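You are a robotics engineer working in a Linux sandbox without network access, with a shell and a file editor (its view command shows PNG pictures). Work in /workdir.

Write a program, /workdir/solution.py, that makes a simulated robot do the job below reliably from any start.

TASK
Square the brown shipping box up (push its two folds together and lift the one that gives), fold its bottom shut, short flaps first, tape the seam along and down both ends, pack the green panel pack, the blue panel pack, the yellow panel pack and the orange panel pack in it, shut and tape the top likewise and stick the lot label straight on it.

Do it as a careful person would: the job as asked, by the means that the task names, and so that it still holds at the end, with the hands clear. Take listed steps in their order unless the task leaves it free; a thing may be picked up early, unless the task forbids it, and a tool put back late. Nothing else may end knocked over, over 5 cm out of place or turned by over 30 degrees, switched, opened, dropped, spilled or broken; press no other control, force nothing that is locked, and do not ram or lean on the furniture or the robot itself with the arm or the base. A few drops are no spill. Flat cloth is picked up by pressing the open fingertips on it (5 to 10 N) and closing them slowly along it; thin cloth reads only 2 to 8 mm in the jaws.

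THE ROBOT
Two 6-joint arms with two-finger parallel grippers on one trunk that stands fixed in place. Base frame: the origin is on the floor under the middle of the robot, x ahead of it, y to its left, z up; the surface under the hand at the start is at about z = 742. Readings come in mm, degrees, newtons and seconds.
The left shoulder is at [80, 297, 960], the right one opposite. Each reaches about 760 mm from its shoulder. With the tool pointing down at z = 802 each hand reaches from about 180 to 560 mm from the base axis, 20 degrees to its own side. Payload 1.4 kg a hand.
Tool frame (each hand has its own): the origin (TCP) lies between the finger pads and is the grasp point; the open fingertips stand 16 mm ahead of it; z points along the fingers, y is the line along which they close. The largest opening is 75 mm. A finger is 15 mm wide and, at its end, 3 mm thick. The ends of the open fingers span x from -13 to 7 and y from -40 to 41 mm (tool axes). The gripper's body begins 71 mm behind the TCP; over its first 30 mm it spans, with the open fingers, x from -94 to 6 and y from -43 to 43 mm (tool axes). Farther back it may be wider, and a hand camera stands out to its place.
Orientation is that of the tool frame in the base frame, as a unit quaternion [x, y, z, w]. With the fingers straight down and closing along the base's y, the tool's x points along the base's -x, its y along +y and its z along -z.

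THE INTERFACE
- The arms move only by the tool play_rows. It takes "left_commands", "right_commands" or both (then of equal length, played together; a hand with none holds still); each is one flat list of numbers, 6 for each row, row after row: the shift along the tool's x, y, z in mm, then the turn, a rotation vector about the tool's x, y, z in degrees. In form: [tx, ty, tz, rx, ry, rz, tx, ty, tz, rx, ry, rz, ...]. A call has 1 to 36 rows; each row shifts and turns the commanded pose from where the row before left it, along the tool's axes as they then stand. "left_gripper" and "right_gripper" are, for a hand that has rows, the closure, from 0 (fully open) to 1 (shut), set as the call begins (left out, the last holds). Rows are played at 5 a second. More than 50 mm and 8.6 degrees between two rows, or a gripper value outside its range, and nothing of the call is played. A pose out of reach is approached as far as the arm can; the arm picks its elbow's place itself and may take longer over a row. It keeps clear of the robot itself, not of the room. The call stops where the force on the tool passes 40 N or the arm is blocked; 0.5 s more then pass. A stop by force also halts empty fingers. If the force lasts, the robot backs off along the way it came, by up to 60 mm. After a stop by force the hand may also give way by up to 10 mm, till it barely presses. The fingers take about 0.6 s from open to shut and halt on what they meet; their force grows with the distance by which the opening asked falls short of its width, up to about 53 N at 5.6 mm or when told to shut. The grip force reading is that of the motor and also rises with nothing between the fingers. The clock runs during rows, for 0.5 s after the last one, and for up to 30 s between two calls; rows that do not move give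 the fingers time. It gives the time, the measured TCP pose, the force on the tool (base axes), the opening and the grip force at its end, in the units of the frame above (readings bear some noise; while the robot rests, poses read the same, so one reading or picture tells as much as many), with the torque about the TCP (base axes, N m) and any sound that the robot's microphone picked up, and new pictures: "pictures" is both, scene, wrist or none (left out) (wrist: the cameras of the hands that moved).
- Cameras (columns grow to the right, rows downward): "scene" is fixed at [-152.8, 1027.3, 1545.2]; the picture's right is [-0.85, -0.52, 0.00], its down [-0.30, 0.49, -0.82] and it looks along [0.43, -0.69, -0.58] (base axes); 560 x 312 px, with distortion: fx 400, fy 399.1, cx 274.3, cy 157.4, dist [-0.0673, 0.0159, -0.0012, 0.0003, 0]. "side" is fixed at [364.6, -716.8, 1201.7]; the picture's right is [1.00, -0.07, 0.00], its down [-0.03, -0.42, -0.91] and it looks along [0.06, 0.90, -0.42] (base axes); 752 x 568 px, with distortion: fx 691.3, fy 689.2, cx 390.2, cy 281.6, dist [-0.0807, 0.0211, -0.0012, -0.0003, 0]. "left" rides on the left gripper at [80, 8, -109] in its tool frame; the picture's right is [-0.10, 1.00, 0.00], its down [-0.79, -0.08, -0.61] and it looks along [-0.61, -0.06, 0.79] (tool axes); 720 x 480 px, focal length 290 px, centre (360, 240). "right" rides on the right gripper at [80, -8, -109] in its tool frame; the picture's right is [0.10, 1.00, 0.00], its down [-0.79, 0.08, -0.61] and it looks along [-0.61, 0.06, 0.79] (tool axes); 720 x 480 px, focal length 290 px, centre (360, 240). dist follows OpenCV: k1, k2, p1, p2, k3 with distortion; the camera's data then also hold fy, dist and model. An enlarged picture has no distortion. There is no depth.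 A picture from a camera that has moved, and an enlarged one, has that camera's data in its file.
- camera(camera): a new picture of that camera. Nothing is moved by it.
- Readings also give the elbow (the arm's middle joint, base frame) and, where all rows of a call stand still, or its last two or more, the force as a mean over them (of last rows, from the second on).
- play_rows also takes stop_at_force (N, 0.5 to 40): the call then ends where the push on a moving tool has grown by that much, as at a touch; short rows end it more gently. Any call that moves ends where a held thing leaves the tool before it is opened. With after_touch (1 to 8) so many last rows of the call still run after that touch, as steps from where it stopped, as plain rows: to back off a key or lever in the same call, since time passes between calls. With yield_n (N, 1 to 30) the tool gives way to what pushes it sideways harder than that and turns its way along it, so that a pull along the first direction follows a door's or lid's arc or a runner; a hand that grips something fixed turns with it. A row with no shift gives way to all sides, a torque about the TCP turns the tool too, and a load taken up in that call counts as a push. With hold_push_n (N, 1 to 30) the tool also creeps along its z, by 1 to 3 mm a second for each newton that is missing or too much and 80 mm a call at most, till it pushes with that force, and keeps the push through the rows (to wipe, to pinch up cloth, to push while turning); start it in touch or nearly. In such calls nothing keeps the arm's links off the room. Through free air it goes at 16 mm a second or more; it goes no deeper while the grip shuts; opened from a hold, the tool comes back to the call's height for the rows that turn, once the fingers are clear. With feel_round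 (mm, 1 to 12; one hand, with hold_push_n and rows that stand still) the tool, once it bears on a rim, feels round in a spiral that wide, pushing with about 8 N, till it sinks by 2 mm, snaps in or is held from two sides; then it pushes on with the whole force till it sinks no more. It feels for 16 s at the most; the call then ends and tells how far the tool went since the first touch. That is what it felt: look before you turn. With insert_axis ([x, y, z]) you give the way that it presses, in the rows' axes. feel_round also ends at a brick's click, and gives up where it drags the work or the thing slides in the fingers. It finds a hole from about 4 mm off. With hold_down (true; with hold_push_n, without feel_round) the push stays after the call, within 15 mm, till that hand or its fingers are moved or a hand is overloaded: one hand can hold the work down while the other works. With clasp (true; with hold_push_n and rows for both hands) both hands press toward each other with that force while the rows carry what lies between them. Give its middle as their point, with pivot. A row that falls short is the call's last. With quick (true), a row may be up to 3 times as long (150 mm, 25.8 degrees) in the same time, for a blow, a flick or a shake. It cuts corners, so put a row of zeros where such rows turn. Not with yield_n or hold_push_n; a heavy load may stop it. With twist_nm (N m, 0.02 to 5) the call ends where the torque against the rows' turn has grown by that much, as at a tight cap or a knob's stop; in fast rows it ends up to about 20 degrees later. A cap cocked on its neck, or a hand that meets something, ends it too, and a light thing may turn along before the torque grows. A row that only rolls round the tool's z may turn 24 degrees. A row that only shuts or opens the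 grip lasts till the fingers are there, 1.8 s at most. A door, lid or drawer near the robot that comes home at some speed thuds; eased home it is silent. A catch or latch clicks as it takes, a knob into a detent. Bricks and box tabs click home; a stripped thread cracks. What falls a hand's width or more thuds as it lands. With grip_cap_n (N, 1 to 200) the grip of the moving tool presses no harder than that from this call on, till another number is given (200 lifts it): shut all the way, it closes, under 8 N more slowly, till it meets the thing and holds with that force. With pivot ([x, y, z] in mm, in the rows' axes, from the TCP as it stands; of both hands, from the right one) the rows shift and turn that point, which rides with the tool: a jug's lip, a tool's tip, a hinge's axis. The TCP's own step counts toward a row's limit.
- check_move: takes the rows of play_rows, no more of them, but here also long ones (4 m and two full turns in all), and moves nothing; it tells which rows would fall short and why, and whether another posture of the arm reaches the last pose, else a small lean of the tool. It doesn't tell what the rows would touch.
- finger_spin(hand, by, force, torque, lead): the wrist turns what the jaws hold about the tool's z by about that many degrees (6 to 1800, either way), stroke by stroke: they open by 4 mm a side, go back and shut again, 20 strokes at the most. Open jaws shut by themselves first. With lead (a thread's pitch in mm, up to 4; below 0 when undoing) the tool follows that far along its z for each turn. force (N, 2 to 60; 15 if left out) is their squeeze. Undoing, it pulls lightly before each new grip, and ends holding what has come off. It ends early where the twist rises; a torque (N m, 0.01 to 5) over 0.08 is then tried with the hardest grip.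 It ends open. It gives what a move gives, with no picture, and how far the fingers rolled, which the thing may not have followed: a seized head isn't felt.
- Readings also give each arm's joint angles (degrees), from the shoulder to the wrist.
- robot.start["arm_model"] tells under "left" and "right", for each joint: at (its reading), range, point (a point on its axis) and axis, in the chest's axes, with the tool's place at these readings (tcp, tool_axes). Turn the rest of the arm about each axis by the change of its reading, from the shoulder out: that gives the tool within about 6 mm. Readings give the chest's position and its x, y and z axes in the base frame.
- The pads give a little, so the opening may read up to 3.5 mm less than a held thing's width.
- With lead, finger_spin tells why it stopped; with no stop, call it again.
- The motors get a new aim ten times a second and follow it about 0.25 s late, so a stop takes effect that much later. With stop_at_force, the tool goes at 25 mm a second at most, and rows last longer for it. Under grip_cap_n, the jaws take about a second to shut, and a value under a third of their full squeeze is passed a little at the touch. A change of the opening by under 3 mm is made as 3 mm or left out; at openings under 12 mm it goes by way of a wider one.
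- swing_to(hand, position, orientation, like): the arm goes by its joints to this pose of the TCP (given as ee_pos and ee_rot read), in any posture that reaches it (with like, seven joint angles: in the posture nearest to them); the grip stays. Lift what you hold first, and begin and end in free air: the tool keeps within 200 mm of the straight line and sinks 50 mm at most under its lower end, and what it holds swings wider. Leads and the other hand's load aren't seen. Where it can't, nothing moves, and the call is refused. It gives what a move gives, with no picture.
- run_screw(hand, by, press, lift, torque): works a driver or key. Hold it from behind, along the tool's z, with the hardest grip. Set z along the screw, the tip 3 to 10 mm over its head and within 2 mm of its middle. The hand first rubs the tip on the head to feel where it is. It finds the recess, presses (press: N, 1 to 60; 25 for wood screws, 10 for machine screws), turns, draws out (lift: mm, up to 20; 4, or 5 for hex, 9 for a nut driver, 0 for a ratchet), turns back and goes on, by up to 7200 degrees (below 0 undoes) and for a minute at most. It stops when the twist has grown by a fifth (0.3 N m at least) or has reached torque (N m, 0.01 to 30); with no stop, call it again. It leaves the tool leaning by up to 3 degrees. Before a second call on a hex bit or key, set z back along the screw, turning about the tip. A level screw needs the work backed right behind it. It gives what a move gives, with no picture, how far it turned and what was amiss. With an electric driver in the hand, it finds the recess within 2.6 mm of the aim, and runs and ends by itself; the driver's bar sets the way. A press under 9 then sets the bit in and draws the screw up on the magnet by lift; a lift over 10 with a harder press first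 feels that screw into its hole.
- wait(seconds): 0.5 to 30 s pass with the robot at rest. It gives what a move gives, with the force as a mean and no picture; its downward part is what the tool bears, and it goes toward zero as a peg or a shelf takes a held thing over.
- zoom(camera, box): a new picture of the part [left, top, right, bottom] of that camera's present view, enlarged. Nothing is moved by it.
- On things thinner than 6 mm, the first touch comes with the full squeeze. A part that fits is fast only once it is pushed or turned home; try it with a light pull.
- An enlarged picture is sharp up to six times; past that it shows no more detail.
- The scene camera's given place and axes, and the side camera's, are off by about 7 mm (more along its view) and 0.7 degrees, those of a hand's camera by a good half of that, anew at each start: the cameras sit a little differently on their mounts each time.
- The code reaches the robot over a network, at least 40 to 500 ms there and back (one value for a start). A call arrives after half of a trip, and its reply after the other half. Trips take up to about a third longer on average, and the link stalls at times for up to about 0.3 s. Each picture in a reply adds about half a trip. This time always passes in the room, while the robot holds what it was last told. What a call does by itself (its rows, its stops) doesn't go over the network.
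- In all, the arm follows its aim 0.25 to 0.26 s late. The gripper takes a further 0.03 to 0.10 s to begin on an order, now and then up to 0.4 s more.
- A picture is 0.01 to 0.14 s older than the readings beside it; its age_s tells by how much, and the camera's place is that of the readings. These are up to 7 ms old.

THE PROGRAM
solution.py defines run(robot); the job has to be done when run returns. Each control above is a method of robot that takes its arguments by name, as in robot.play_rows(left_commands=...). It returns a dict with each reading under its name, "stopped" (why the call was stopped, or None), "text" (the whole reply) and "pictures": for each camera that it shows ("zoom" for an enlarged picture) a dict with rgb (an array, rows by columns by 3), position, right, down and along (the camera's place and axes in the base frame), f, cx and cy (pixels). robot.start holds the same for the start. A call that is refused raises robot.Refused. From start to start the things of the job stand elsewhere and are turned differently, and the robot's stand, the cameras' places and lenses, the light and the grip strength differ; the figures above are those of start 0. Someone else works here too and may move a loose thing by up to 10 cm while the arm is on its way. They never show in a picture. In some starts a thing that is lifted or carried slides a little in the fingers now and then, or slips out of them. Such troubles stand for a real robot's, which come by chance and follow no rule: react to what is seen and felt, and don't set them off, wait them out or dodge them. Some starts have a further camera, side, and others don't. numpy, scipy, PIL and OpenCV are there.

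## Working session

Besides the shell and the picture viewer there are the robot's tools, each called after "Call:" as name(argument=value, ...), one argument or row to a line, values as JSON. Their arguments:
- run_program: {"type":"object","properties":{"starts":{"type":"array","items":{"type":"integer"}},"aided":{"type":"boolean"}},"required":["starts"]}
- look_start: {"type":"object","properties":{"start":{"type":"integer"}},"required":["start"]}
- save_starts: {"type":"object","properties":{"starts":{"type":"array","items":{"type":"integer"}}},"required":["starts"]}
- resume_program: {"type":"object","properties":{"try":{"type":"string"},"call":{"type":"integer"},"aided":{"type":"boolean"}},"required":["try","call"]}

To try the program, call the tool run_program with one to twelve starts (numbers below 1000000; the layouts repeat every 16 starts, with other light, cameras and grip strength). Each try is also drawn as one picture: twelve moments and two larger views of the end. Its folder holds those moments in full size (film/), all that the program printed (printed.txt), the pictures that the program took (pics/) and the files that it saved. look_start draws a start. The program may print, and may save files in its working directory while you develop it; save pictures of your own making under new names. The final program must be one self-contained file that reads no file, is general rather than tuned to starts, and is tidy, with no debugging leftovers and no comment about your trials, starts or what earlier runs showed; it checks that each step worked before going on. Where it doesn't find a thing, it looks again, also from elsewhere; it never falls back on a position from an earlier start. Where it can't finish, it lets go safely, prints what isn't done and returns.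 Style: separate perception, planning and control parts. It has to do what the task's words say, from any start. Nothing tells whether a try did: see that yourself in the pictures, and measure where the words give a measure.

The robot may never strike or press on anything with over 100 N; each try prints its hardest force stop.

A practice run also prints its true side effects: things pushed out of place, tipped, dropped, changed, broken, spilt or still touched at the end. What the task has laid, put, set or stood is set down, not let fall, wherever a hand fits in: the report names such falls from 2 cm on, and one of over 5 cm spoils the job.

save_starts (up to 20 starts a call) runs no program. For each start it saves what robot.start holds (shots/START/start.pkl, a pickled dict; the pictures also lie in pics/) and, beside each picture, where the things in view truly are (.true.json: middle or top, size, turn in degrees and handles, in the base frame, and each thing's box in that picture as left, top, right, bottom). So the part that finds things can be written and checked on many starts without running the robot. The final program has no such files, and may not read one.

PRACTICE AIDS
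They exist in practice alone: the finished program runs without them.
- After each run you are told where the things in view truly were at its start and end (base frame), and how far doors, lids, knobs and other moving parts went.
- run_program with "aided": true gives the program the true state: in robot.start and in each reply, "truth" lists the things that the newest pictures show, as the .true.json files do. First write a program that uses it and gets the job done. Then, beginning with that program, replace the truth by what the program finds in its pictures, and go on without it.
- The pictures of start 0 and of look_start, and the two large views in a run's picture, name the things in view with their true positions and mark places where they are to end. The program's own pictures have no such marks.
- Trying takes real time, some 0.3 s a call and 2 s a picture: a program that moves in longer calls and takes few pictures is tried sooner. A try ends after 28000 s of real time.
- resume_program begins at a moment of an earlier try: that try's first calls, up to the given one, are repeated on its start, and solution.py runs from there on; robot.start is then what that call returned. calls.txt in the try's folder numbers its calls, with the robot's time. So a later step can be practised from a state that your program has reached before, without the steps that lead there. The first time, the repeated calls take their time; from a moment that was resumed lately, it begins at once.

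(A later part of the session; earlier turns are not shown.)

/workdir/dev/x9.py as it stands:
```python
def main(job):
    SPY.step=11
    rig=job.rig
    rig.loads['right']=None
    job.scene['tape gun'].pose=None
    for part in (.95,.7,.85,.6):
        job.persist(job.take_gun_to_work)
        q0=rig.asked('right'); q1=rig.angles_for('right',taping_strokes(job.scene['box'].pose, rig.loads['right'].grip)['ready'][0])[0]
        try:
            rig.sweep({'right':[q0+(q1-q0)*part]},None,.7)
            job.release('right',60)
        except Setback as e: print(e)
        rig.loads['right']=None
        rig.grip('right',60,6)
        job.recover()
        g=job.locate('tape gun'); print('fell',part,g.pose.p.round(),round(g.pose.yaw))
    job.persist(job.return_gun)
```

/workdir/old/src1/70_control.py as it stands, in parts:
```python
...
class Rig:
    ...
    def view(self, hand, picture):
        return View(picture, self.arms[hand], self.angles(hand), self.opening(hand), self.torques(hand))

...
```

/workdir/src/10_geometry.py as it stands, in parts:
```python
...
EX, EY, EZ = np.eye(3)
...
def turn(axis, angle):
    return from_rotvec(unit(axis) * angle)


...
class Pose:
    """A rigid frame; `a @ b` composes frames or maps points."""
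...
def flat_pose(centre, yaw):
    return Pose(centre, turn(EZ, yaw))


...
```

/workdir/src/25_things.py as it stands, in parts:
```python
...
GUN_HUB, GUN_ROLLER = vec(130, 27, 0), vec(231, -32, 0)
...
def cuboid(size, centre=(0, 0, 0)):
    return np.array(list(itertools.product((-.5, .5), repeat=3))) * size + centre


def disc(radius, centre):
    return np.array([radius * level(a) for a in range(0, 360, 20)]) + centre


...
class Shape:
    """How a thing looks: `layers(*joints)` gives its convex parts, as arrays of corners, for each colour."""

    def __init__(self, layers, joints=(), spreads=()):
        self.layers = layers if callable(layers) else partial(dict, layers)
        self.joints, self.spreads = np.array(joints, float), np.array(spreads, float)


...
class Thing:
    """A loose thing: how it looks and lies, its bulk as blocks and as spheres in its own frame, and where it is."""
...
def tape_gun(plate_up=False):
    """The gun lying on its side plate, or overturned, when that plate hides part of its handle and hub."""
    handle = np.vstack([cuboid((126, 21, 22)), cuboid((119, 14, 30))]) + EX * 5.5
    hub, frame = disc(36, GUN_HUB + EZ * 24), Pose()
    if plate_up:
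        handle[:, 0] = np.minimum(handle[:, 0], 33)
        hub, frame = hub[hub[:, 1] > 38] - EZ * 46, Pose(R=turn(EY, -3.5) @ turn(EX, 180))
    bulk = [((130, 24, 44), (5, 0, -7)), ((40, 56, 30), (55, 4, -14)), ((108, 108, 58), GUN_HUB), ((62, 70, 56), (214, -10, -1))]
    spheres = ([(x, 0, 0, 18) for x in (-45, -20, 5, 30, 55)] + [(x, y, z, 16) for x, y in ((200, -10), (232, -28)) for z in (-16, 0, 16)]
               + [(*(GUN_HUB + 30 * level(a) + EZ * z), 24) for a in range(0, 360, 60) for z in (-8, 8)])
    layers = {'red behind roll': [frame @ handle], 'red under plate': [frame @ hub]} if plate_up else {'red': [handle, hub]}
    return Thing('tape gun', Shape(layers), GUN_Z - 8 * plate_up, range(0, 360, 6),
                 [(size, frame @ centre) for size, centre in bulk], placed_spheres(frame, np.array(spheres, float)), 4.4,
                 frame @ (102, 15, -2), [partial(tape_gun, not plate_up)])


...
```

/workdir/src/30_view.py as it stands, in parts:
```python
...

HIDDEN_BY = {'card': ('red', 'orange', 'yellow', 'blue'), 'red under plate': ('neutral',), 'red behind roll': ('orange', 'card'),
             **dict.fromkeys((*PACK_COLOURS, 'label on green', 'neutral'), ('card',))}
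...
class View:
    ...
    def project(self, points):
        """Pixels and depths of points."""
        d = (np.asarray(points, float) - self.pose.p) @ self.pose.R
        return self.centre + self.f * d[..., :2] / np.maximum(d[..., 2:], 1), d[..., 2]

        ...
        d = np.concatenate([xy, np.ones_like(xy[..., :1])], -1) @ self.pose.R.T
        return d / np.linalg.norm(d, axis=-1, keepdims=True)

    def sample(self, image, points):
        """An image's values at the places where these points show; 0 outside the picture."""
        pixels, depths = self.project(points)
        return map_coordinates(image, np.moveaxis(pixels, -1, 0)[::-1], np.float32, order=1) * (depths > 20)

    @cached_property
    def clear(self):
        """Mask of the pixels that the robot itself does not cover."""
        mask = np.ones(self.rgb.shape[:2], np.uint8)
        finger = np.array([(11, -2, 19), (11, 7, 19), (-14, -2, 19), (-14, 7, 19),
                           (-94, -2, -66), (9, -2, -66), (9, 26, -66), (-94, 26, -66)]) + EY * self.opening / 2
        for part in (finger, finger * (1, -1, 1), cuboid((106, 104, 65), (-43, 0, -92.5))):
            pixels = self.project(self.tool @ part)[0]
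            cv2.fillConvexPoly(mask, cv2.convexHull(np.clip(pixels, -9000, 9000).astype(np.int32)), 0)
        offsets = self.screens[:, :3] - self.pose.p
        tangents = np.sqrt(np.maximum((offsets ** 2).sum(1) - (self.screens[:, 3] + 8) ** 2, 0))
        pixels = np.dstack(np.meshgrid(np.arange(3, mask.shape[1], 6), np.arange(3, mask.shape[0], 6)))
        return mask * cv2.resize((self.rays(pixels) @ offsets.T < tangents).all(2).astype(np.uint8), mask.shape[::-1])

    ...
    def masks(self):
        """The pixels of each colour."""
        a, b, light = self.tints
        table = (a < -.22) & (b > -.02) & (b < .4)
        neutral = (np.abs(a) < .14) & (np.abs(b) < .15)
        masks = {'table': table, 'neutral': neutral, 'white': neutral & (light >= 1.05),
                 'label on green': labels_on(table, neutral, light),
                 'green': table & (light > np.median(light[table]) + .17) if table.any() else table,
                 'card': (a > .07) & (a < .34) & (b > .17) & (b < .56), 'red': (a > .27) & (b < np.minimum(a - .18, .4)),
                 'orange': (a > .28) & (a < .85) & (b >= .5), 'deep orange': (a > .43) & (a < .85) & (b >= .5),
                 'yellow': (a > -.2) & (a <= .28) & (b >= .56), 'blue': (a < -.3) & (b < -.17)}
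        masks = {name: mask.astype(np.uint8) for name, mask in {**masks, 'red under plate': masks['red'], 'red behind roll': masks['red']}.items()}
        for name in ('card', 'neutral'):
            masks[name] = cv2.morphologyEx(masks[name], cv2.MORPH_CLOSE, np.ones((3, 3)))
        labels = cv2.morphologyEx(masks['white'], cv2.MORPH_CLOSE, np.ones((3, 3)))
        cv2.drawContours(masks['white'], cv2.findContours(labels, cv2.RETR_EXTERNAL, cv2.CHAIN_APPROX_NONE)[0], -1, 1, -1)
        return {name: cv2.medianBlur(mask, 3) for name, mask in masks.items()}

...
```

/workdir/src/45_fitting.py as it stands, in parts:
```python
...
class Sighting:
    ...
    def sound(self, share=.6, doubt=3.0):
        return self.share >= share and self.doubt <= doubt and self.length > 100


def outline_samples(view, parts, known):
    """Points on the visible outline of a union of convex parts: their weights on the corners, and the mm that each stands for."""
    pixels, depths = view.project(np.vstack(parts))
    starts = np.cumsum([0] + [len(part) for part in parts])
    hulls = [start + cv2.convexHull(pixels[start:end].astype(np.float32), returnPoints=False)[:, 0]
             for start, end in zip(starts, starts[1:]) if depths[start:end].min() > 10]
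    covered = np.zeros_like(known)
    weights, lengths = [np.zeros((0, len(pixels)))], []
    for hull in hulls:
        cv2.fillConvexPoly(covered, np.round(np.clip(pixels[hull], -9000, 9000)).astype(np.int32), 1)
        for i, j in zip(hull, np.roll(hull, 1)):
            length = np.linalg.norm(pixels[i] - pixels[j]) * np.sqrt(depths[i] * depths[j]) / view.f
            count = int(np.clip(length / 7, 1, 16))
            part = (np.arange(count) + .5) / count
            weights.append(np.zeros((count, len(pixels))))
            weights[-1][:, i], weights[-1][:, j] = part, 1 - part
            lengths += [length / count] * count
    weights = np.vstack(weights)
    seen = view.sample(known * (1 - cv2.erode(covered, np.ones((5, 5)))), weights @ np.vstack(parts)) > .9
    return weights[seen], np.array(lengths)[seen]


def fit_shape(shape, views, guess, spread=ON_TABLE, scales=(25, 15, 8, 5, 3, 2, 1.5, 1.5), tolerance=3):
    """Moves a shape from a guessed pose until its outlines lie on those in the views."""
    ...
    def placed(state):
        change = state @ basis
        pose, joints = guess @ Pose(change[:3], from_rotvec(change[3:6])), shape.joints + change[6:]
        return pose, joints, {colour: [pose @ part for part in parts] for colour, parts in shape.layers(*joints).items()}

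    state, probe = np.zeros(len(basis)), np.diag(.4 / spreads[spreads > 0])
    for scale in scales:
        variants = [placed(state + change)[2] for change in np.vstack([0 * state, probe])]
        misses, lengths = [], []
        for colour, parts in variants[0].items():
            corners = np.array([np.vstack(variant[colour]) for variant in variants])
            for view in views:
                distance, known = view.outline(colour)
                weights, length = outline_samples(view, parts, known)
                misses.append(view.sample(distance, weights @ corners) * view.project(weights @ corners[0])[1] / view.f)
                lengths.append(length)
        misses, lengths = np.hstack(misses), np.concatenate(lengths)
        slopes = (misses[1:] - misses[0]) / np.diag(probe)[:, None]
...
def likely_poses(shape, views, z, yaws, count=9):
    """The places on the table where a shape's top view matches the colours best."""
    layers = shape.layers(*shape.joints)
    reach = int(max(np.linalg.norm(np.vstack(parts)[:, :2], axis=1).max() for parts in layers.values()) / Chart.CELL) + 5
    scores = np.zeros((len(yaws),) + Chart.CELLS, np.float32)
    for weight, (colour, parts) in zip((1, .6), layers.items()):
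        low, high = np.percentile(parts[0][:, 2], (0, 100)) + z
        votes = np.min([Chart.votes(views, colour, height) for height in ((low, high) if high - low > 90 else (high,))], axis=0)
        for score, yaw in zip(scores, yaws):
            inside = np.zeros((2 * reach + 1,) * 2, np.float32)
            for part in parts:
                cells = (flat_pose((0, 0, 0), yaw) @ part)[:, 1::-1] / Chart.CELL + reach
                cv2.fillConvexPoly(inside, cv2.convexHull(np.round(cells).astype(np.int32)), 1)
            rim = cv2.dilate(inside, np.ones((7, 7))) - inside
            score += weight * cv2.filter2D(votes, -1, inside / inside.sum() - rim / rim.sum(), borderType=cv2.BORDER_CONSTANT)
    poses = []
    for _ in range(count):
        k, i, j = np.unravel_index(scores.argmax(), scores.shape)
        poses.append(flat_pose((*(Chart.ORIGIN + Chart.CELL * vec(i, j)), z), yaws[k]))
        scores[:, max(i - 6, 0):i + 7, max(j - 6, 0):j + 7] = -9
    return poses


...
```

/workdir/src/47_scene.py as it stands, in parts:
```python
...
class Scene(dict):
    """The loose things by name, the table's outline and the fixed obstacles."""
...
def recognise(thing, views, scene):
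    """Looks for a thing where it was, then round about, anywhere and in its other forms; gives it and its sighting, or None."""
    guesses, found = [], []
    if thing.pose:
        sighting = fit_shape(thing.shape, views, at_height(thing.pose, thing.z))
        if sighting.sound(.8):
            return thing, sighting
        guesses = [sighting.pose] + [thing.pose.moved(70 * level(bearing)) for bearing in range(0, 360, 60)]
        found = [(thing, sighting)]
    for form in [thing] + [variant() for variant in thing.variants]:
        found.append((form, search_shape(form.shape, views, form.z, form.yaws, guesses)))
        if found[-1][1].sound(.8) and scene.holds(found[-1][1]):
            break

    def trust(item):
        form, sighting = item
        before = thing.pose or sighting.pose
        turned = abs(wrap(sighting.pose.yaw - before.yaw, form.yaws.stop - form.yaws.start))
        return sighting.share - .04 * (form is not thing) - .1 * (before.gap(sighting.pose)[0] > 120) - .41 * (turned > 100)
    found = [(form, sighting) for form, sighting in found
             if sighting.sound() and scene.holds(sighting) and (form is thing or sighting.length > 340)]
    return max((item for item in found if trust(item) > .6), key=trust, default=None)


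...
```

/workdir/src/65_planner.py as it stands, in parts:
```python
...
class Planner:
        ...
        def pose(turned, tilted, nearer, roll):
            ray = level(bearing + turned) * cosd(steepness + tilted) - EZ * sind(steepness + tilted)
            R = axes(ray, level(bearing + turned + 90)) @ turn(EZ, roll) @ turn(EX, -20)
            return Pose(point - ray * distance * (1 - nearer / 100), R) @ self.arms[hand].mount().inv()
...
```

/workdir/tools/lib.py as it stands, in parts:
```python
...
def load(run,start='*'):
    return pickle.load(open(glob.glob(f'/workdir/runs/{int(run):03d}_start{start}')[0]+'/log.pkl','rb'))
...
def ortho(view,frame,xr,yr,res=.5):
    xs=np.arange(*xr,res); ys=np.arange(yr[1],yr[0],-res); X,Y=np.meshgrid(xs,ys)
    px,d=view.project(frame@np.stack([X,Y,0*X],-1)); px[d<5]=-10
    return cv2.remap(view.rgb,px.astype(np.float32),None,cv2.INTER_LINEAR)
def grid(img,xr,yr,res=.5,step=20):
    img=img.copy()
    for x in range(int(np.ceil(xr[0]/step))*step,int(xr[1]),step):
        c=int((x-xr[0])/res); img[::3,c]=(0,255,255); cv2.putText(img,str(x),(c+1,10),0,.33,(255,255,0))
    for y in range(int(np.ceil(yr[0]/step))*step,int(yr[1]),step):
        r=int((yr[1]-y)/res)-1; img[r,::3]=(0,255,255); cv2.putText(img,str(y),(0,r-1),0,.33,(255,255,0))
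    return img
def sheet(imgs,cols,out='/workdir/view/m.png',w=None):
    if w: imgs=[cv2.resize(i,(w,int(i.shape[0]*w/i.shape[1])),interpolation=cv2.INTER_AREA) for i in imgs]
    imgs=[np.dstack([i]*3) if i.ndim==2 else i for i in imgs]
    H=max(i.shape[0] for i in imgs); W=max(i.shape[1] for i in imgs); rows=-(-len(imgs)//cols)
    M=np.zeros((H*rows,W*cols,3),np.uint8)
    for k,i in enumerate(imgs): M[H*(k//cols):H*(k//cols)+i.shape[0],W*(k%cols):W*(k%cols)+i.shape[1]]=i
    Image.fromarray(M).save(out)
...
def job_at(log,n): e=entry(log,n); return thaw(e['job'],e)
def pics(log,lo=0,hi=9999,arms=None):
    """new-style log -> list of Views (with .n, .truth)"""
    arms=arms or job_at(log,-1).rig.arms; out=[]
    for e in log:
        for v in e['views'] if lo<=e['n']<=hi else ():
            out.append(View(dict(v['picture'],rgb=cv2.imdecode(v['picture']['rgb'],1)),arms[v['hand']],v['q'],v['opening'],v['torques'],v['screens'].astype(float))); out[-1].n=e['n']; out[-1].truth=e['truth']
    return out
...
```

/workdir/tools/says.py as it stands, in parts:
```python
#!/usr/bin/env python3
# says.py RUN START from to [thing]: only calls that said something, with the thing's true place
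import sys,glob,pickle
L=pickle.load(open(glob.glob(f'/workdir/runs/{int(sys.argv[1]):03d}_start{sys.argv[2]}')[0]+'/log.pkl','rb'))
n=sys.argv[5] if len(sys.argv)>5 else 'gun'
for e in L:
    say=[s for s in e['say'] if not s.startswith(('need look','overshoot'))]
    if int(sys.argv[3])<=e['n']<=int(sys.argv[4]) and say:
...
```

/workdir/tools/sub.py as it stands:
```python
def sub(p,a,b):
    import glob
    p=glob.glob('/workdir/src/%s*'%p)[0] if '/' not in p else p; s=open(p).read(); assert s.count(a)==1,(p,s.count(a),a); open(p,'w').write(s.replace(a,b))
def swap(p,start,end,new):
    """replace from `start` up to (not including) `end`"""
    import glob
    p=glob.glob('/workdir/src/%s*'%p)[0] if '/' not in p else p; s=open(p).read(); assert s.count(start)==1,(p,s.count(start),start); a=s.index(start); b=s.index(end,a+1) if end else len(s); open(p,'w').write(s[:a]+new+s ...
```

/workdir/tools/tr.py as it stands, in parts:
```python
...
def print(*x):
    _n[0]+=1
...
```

View /workdir/view/m.png

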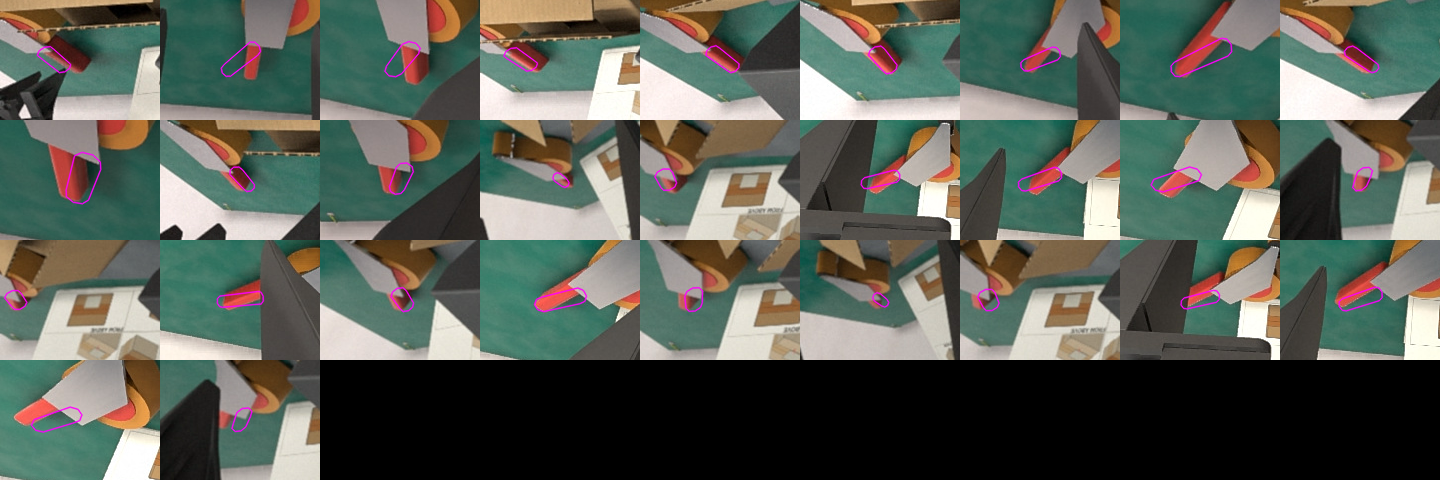

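```bash
cd /workdir && cat > /tmp/a.py <<'E'
exec(open('tools/lib.py').read())
L=load(115,193); ims=[]
for v in pics(L,1003,1033):
    T=v.truth['red tape gun']; F=flat_pose(T['handles'][0],T['yaw'])@Pose(R=turn(EY, -3.5) @ turn(EX, 180))@Pose((0,0,-28))
    if v.arm.hand=='right' and v.sample(v.clear,F@np.array([[60,0,0],[130,0,0.]])).min()>.5: ims.append(grid(ortho(v,F,(-70,270),(-70,90)),(-70,270),(-70,90)))
sheet(ims[:4],2)
E
python3 /tmp/a.py
```

```text
(no output)
```

View /workdir/view/m.png

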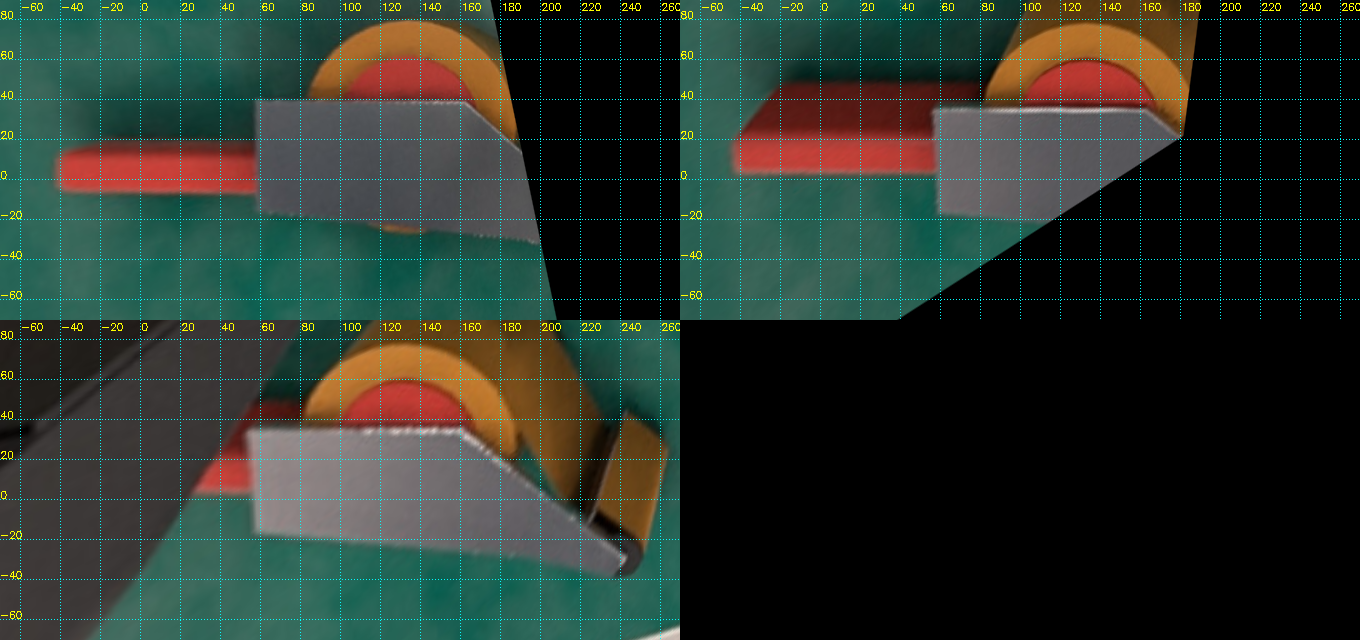

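```bash
cd /workdir && cat > /tmp/e.py <<'E'
exec(open('tools/sub.py').read())
sub('25','''    """How a thing looks: `layers(*joints)` gives its convex parts, as arrays of corners, for each colour."""

    def __init__(self, layers, joints=(), spreads=()):
        self.layers = layers if callable(layers) else partial(dict, layers)
''','''    """How a thing looks: `layers(*joints)` gives its convex parts, as arrays of corners, for each colour; `covers` may hide them."""

    def __init__(self, layers, joints=(), spreads=(), covers=()):
        self.layers, self.covers = layers if callable(layers) else partial(dict, layers), covers
''')
swap('25',"    hub, frame = disc(36","    bulk = [((130, 24, 44)",'''    frame = Pose(R=turn(EY, -3.5) @ turn(EX, 180)) if plate_up else Pose()
    hub, plate = disc(36, GUN_HUB + EZ * (-22 if plate_up else 24)), np.array([(44, -22, -27), (44, 42, -27), (162, 42, -27), (246, -38, -27)])
    shape = Shape({'red behind roll' if plate_up else 'red': [frame @ handle, frame @ hub]}, covers=[frame @ plate] * plate_up)
''')
swap('25',"    layers = {'red behind roll': [frame @ handle], 'red under","    return Thing('tape gun', Shape(layers)","")
sub('25',"Thing('tape gun', Shape(layers),","Thing('tape gun', shape,")
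sub('30',"'red under plate': ('neutral',), ","")
sub('30',"'red under plate': masks['red'], ","")
sub('45','''def outline_samples(view, parts, known):''','''def outline_samples(view, parts, covers, known):''')
sub('45','''    seen = view.sample(known * (1 - cv2.erode(covered, np.ones((5, 5)))), weights @ np.vstack(parts)) > .9
''','''    seen = view.sample(view.blank(known * (1 - cv2.erode(covered, np.ones((5, 5)))), covers), weights @ np.vstack(parts)) > .9
''')
sub('45',"outline_samples(view, parts, known)\n","outline_samples(view, parts, covers, known)\n")
sub('45',"        misses, lengths = [], []\n","        covers, misses, lengths = [placed(state)[0] @ cover for cover in shape.covers], [], []\n")
sub('30','''    @cached_property
    def clear(self):
        """Mask of the pixels that the robot itself does not cover."""
        mask = np.ones(self.rgb.shape[:2], np.uint8)
''','''    def blank(self, mask, parts):
        """Takes these convex parts out of a mask."""
        for part in parts:
            cv2.fillConvexPoly(mask, cv2.convexHull(np.clip(self.project(part)[0], -9000, 9000).astype(np.int32)), 0)
        return mask

    @cached_property
    def clear(self):
        """Mask of the pixels that the robot itself does not cover."""
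''')
swap('30',"        for part in (finger, finger * (1, -1, 1)","        offsets = self.screens",'''        hand = [self.tool @ part for part in (finger, finger * (1, -1, 1), cuboid((106, 104, 65), (-43, 0, -92.5)))]
        mask = self.blank(np.ones(self.rgb.shape[:2], np.uint8), hand)
''')
E
python3 /tmp/e.py; grep -n "def thaw" -A6 dev/*.py | head -20; cat > /tmp/a.py <<'E'
exec(open('tools/lib.py').read())
for run,st,groups in ((115,193,[(604,627),(629,629),(656,656),(713,713),(744,744),(771,771),(800,823),(827,850),(851,874),(875,898),(901,901),(928,928),(1002,1002),(1029,1029)]),(101,165,[(330,355)]),(83,110,[(600,628),(629,655)])):
    L=load(run,st); sc=Scene(); sc.table=job_at(L,-1).scene.table
    for lo,hi in groups:
        vs=pics(L,lo,hi); T=[e['truth']['red tape gun'] for e in L if 'red tape gun' in e['truth'] and e['n']<=hi][-1]
        g=tape_gun(lo==hi); g.pose=flat_pose(np.add(T['handles'][0],(8,-8,0)),T['yaw']+7) if lo==hi else None
        r=recognise(g,vs,sc); s=fit_shape(tape_gun(True).shape,vs,flat_pose(T['handles'][0],T['yaw']))
        print(run,lo,len(vs),T['handles'],T['yaw'],'%.2f %.1f %d'%(s.share,s.doubt,s.length),r and '%s %s %d %.2f %.1f %d'%(r[0].z,r[1].pose.p,round(r[1].pose.yaw),round(r[1].share,2),round(r[1].doubt,1),round(r[1].length)))
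E
python3 /tmp/a.py
```

```text
dev/harness.py:15:def thaw(b,spy=None,reading=None):
dev/harness.py-16-    class U(pickle.Unpickler):
dev/harness.py-17-        def persistent_load(s,n): return spy if n=='<robot>' else reading if n=='<reading>' else None if n=='<view>' else globals()[n]
dev/harness.py-18-    return U(io.BytesIO(zlib.decompress(b))).load()
dev/harness.py-19-class Spy:
dev/harness.py-20-    def __init__(s,robot):
dev/harness.py-21-        s.r=robot; s.start=robot.start; s.Refused=robot.Refused; s.n=0; s.log=[]; s.truth={}; s.cpu=time.process_time(); s.job=None
115 604 8 [[618.0, -248.0, 761.0]] -133.0 0.95 1.8 426 761.0 [ 610.2 -239.8  760.2] -128 0.95 1.7 427
115 629 1 [[620.0, -250.0, 761.0]] -134.0 1.00 2.7 168 761.0 [ 620.  -251.   761.2] -135 1.00 2.7 168
115 656 1 [[630.0, -264.0, 761.0]] -141.0 1.00 2.8 151 761.0 [ 628.4 -263.7  761.4] -141 1.00 2.7 151
115 713 1 [[644.0, -292.0, 761.0]] -153.0 1.00 3.5 141 None
115 744 1 [[650.0, -310.0, 761.0]] -161.0 1.00 3.3 142 None
115 771 1 [[652.0, -327.0, 761.0]] -167.0 1.00 3.4 140 None
115 800 8 [[653.0, -356.0, 761.0]] -178.0 0.61 1.6 229 None
115 827 8 [[650.0, -371.0, 761.0]] 175.0 0.46 2.3 192 None
115 851 8 [[647.0, -385.0, 761.0]] 170.0 0.47 3.5 194 None
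115 875 8 [[642.0, -398.0, 761.0]] 164.0 0.74 1.2 659 761.0 [ 637.9 -395.7  762.9] 166 0.74 1.2 666
115 901 1 [[640.0, -404.0, 761.0]] 162.0 1.00 3.2 148 None
115 928 1 [[632.0, -418.0, 761.0]] 156.0 1.00 3.2 155 None
115 1002 1 [[507.0, -401.0, 761.0]] -163.0 1.00 3.7 124 None
115 1029 1 [[509.0, -418.0, 761.0]] -169.0 1.00 1.6 238 761.0 [ 509.  -417.6  761.3] -169 1.00 1.6 238
101 330 9 [[717.0, -347.0, 761.0]] 162.0 0.96 1.2 532 None
83 600 10 [[682.0, -446.0, 761.0]] 147.0 0.76 1.5 425 761.0 [ 682.6 -455.1  760.9] 149 0.76 1.6 425
83 629 8 [[675.0, -453.0, 761.0]] 143.0 0.65 2.6 347 761.0 [ 668.1 -460.5  763.1] 141 0.69 1.7 376
```

```bash
cd /workdir && cat > /tmp/e.py <<'E'
exec(open('tools/sub.py').read())
sub('45',"""            for part in parts:
                cells = (flat_pose""","""            for k, part in enumerate([*parts, *shape.covers]):
                cells = (flat_pose""")
sub('45',"np.round(cells).astype(np.int32)), 1)","np.round(cells).astype(np.int32)), int(k < len(parts)))")
sub('47',"        if sighting.sound(.8):\n            return thing, sighting","        if sighting.sound(.8) or sighting.sound(.95, 4.5):\n            return thing, sighting")
s=open('dev/harness.py').read()
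if 'Shape.covers' not in s: open('dev/harness.py','w').write(s.replace("class Spy:","Shape.covers=()\nclass Spy:",1))
s=open('tools/lib.py').read()
if 'Shape.covers' not in s: open('tools/lib.py','a').write("Shape.covers=()\n")
E
python3 /tmp/e.py; python3 /tmp/a.py | cut -c1-140;  ./build.py 115_193:605 dev/x9.py
```

```text
115 604 8 [[618.0, -248.0, 761.0]] -133.0 0.95 1.8 426 761.0 [ 609.9 -239.5  760.4] -128 0.95 1.8 427
115 629 1 [[620.0, -250.0, 761.0]] -134.0 1.00 2.7 168 761.0 [ 620.  -251.   761.2] -135 1.00 2.7 168
115 656 1 [[630.0, -264.0, 761.0]] -141.0 1.00 2.8 151 761.0 [ 628.4 -263.7  761.4] -141 1.00 2.7 151
115 713 1 [[644.0, -292.0, 761.0]] -153.0 1.00 3.5 141 761.0 [ 643.5 -295.7  761.1] -153 1.00 3.5 141
115 744 1 [[650.0, -310.0, 761.0]] -161.0 1.00 3.3 142 761.0 [ 646.1 -313.2  761.1] -161 1.00 3.3 142
115 771 1 [[652.0, -327.0, 761.0]] -167.0 1.00 3.4 140 761.0 [ 651.  -328.7  761.1] -167 1.00 3.4 141
115 800 8 [[653.0, -356.0, 761.0]] -178.0 0.61 1.6 229 None
115 827 8 [[650.0, -371.0, 761.0]] 175.0 0.46 2.3 192 None
115 851 8 [[647.0, -385.0, 761.0]] 170.0 0.47 3.5 194 None
115 875 8 [[642.0, -398.0, 761.0]] 164.0 0.74 1.2 659 761.0 [ 637.8 -395.6  762.9] 166 0.75 1.2 667
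115 901 1 [[640.0, -404.0, 761.0]] 162.0 1.00 3.2 148 761.0 [ 638.5 -406.3  761. ] 162 1.00 3.2 149
115 928 1 [[632.0, -418.0, 761.0]] 156.0 1.00 3.2 155 761.0 [ 630.4 -420.1  761.1] 156 1.00 3.1 155
115 1002 1 [[507.0, -401.0, 761.0]] -163.0 1.00 3.7 124 761.0 [ 506.2 -402.8  761. ] -163 1.00 3.7 124
115 1029 1 [[509.0, -418.0, 761.0]] -169.0 1.00 1.6 238 761.0 [ 509.  -417.6  761.3] -169 1.00 1.6 238
101 330 9 [[717.0, -347.0, 761.0]] 162.0 0.96 1.2 532 761.0 [ 713.5 -347.9  760.2] 163 0.93 1.2 546
83 600 10 [[682.0, -446.0, 761.0]] 147.0 0.76 1.5 425 761.0 [ 682.5 -455.   761. ] 149 0.76 1.5 425
83 629 8 [[675.0, -453.0, 761.0]] 143.0 0.65 2.6 347 761.0 [ 667.8 -460.3  763.3] 141 0.69 1.8 368
resume 115_start193 call 605 step 11
```

```bash
cd /workdir && cat dev/x9.py && wc -l src/*.py
```

```text
def main(job):
    SPY.step=11
    rig=job.rig
    rig.loads['right']=None
    job.scene['tape gun'].pose=None
    for part in (.95,.7,.85,.6):
        job.persist(job.take_gun_to_work)
        q0=rig.asked('right'); q1=rig.angles_for('right',taping_strokes(job.scene['box'].pose, rig.loads['right'].grip)['ready'][0])[0]
        try:
            rig.sweep({'right':[q0+(q1-q0)*part]},None,.7)
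            job.release('right',60)
        except Setback as e: print(e)
        rig.loads['right']=None
        rig.grip('right',60,6)
        job.recover()
        g=job.locate('tape gun'); print('fell',part,g.pose.p.round(),round(g.pose.yaw))
    job.persist(job.return_gun)
   131 src/10_geometry.py
   109 src/20_arm.py
   155 src/25_things.py
   108 src/30_view.py
   192 src/40_calibration.py
   130 src/45_fitting.py
   169 src/47_scene.py
   343 src/55_strokes.py
   124 src/60_clearance.py
   355 src/65_planner.py
   188 src/70_control.py
   199 src/80_worker.py
   569 src/90_job.py
  2772 total
```

Call:
resume_program(
  try="115_start193",
  call=605,
  aided=true,
)

```text
start 193: the program ran to its end; ended at 1937 s after 548 calls; force stops 0; side effects: lot gun is still touched; picture: runs/116_start193/film.png
truly, at the start (base frame, mm): brown shipping box middle [466.0, 70.0, 744.0], turned -109.0 degrees; green panel pack middle [342.0, 334.0, 760.0], turned -118.0 degrees; brown shipping box inside top [424.0, 84.0, 820.0], turned -109.0 degrees; blue panel pack middle [492.0, 295.0, 760.0], turned -14.0 degrees; yellow panel pack middle [259.0, -202.0, 761.0], turned 96.0 degrees; orange panel pack middle [400.0, -230.0, 760.0], turned 170.0 degrees; lot label middle [507.0, 411.0, 815.0], turned -90.0 degrees; brown shipping box back bottom flap middle [333.0, -43.0, 753.0], turned to 0.0 degrees (shut 90.0, open 0.0); brown shipping box right bottom flap middle [325.0, -77.0, 746.0], turned to -0.0 degrees (shut 90.0, open 0.0); brown shipping box back wall middle [417.0, -72.0, 753.0], turned to 178.0 degrees (shut 90.0, open 0.0); brown shipping box front bottom flap middle [382.0, 99.0, 744.0], turned to 0.0 degrees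 (shut 90.0, open 0.0); brown shipping box left bottom flap middle [398.0, 131.0, 750.0], turned to 0.0 degrees (shut 90.0, open 0.0); brown shipping box back top flap middle [501.0, -101.0, 753.0], turned to 0.0 degrees (shut 90.0, open 0.0); brown shipping box left wall middle [478.0, 103.0, 750.0], turned to 2.0 degrees (shut 90.0, open 0.0); brown shipping box front top flap middle [550.0, 40.0, 744.0], turned to 0.0 degrees (shut 90.0, open 0.0); brown shipping box left top flap middle [558.0, 75.0, 750.0], turned to 0.0 degrees (shut 90.0, open 0.0)
truly, at the end (base frame, mm): brown shipping box middle [482.0, -17.0, 794.0], turned -92.0 degrees; green panel pack middle [434.0, -13.0, 767.0], turned 89.0 degrees; yellow panel pack middle [436.0, -5.0, 808.0], turned -90.0 degrees; lot label middle [507.0, 411.0, 815.0], turned -90.0 degrees; red tape gun middle [521.0, -392.0, 768.0], turned 108.0 degrees; brown shipping box back top flap middle [359.0, -20.0, 868.0], turned to 53.3 degrees (shut 90.0, open 0.0); brown shipping box left top flap middle [408.0, 55.0, 842.0], turned to 88.7 degrees (shut 90.0, open 0.0); brown shipping box left wall middle [408.0, 94.0, 794.0], turned to 87.4 degrees (shut 90.0, open 0.0); brown shipping box front top flap middle [453.0, -16.0, 870.0], turned to 49.1 degrees (shut 90.0, open 0.0); brown shipping box back wall middle [328.0, -19.0, 794.0], turned to 92.6 degrees (shut 90.0, open 0.0); brown shipping box right top flap middle [401.0, -92.0, 839.0], turned to 92.7 degrees (shut 90.0, open 0.0); brown shipping box right wall middle [401.0, -130.0, 794.0], turned to 87.4 degrees (shut 90.0, open 0.0)
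truly, parts that move: brown shipping box back bottom flap turns from 90 (shut) to 0 (open) degrees: 0 at the start, 0 to 0 on the way, 0 at the end; brown shipping box right bottom flap turns from 90 (shut) to 0 (open) degrees: -0 at the start, -0 to 89.7 on the way, 89.7 at the end; brown shipping box back wall turns from 90 (shut) to 0 (open) degrees: 178 at the start, 92.6 to 178 on the way, 92.6 at the end; brown shipping box front bottom flap turns from 90 (shut) to 0 (open) degrees: 0 at the start, 0 to 0 on the way, 0 at the end; brown shipping box left bottom flap turns from 90 (shut) to 0 (open) degrees: 0 at the start, 0 to 0 on the way, 0 at the end; brown shipping box back top flap turns from 90 (shut) to 0 (open) degrees: 0 at the start, 0 to 53.3 on the way, 53.3 at the end; brown shipping box left wall turns from 90 (shut) to 0 (open) degrees: 2 at the start, 2 to 87.4 on the way, 87.4 at the end; brown shipping box front top flap turns from 90 (shut) to 0 (open) degrees: 0 at the start, 0 to 49.1 on the way, 49.1 at the end
[827] Trying again: the tape gun is not to be seen.
[903] Trying again: the tape gun is not to be seen.
[979] Trying again: the tape gun is not to be seen.
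[1055] Trying again: the tape gun is not to be seen.
[1131] Trying again: the tape gun is not to be seen.
[1153] EXC step 11 TypeError("handle_layers() missing 2 required positional arguments: 'slope' and 'rise'")
[1153] ['fetch_gun:2555', 'take:2170', 'w:2825', 'check_load:2177', 'seen_grip:972']
```

```bash
cd /workdir && grep -n "handle_layers" src/*.py; python3 tools/says.py 116 193 605 760 gun | head -60
```

```text
src/25_things.py:128:def handle_layers(slope, rise):
src/25_things.py:137:    return Thing('tape gun', Shape(handle_layers, (slope, rise), (10, 8)), GUN_Z + 1, range(0, 360, 6), bulk,
629 locate>find>look_around (620,-249,761)y-134 t175 see tape gun NOT FOUND
653 locate>find>look_around (628,-260,761)y-139 t175 see tape gun NOT FOUND
677 locate>find>look_around (635,-272,761)y-144 t174 see tape gun NOT FOUND | need fetch the tape gun 16.59
680 lay_gun_flat>fetch_gun>take (637,-276,761)y-146 t175 see tape gun NOT FOUND
704 take>find>look_around (642,-286,761)y-150 t175 see tape gun NOT FOUND
728 take>find>look_around (646,-298,761)y-155 t175 see tape gun NOT FOUND
752 take>find>look_around (650,-309,761)y-161 t176 see tape gun [ 500.7 -307.4  770.2] -157.3 [ 6.8 19.2] share 0.74 doubt 2.8 | need fetch the tape gun 16.32
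755 lay_gun_flat>fetch_gun>take (650,-313,761)y-162 t176 see tape gun NOT FOUND
```

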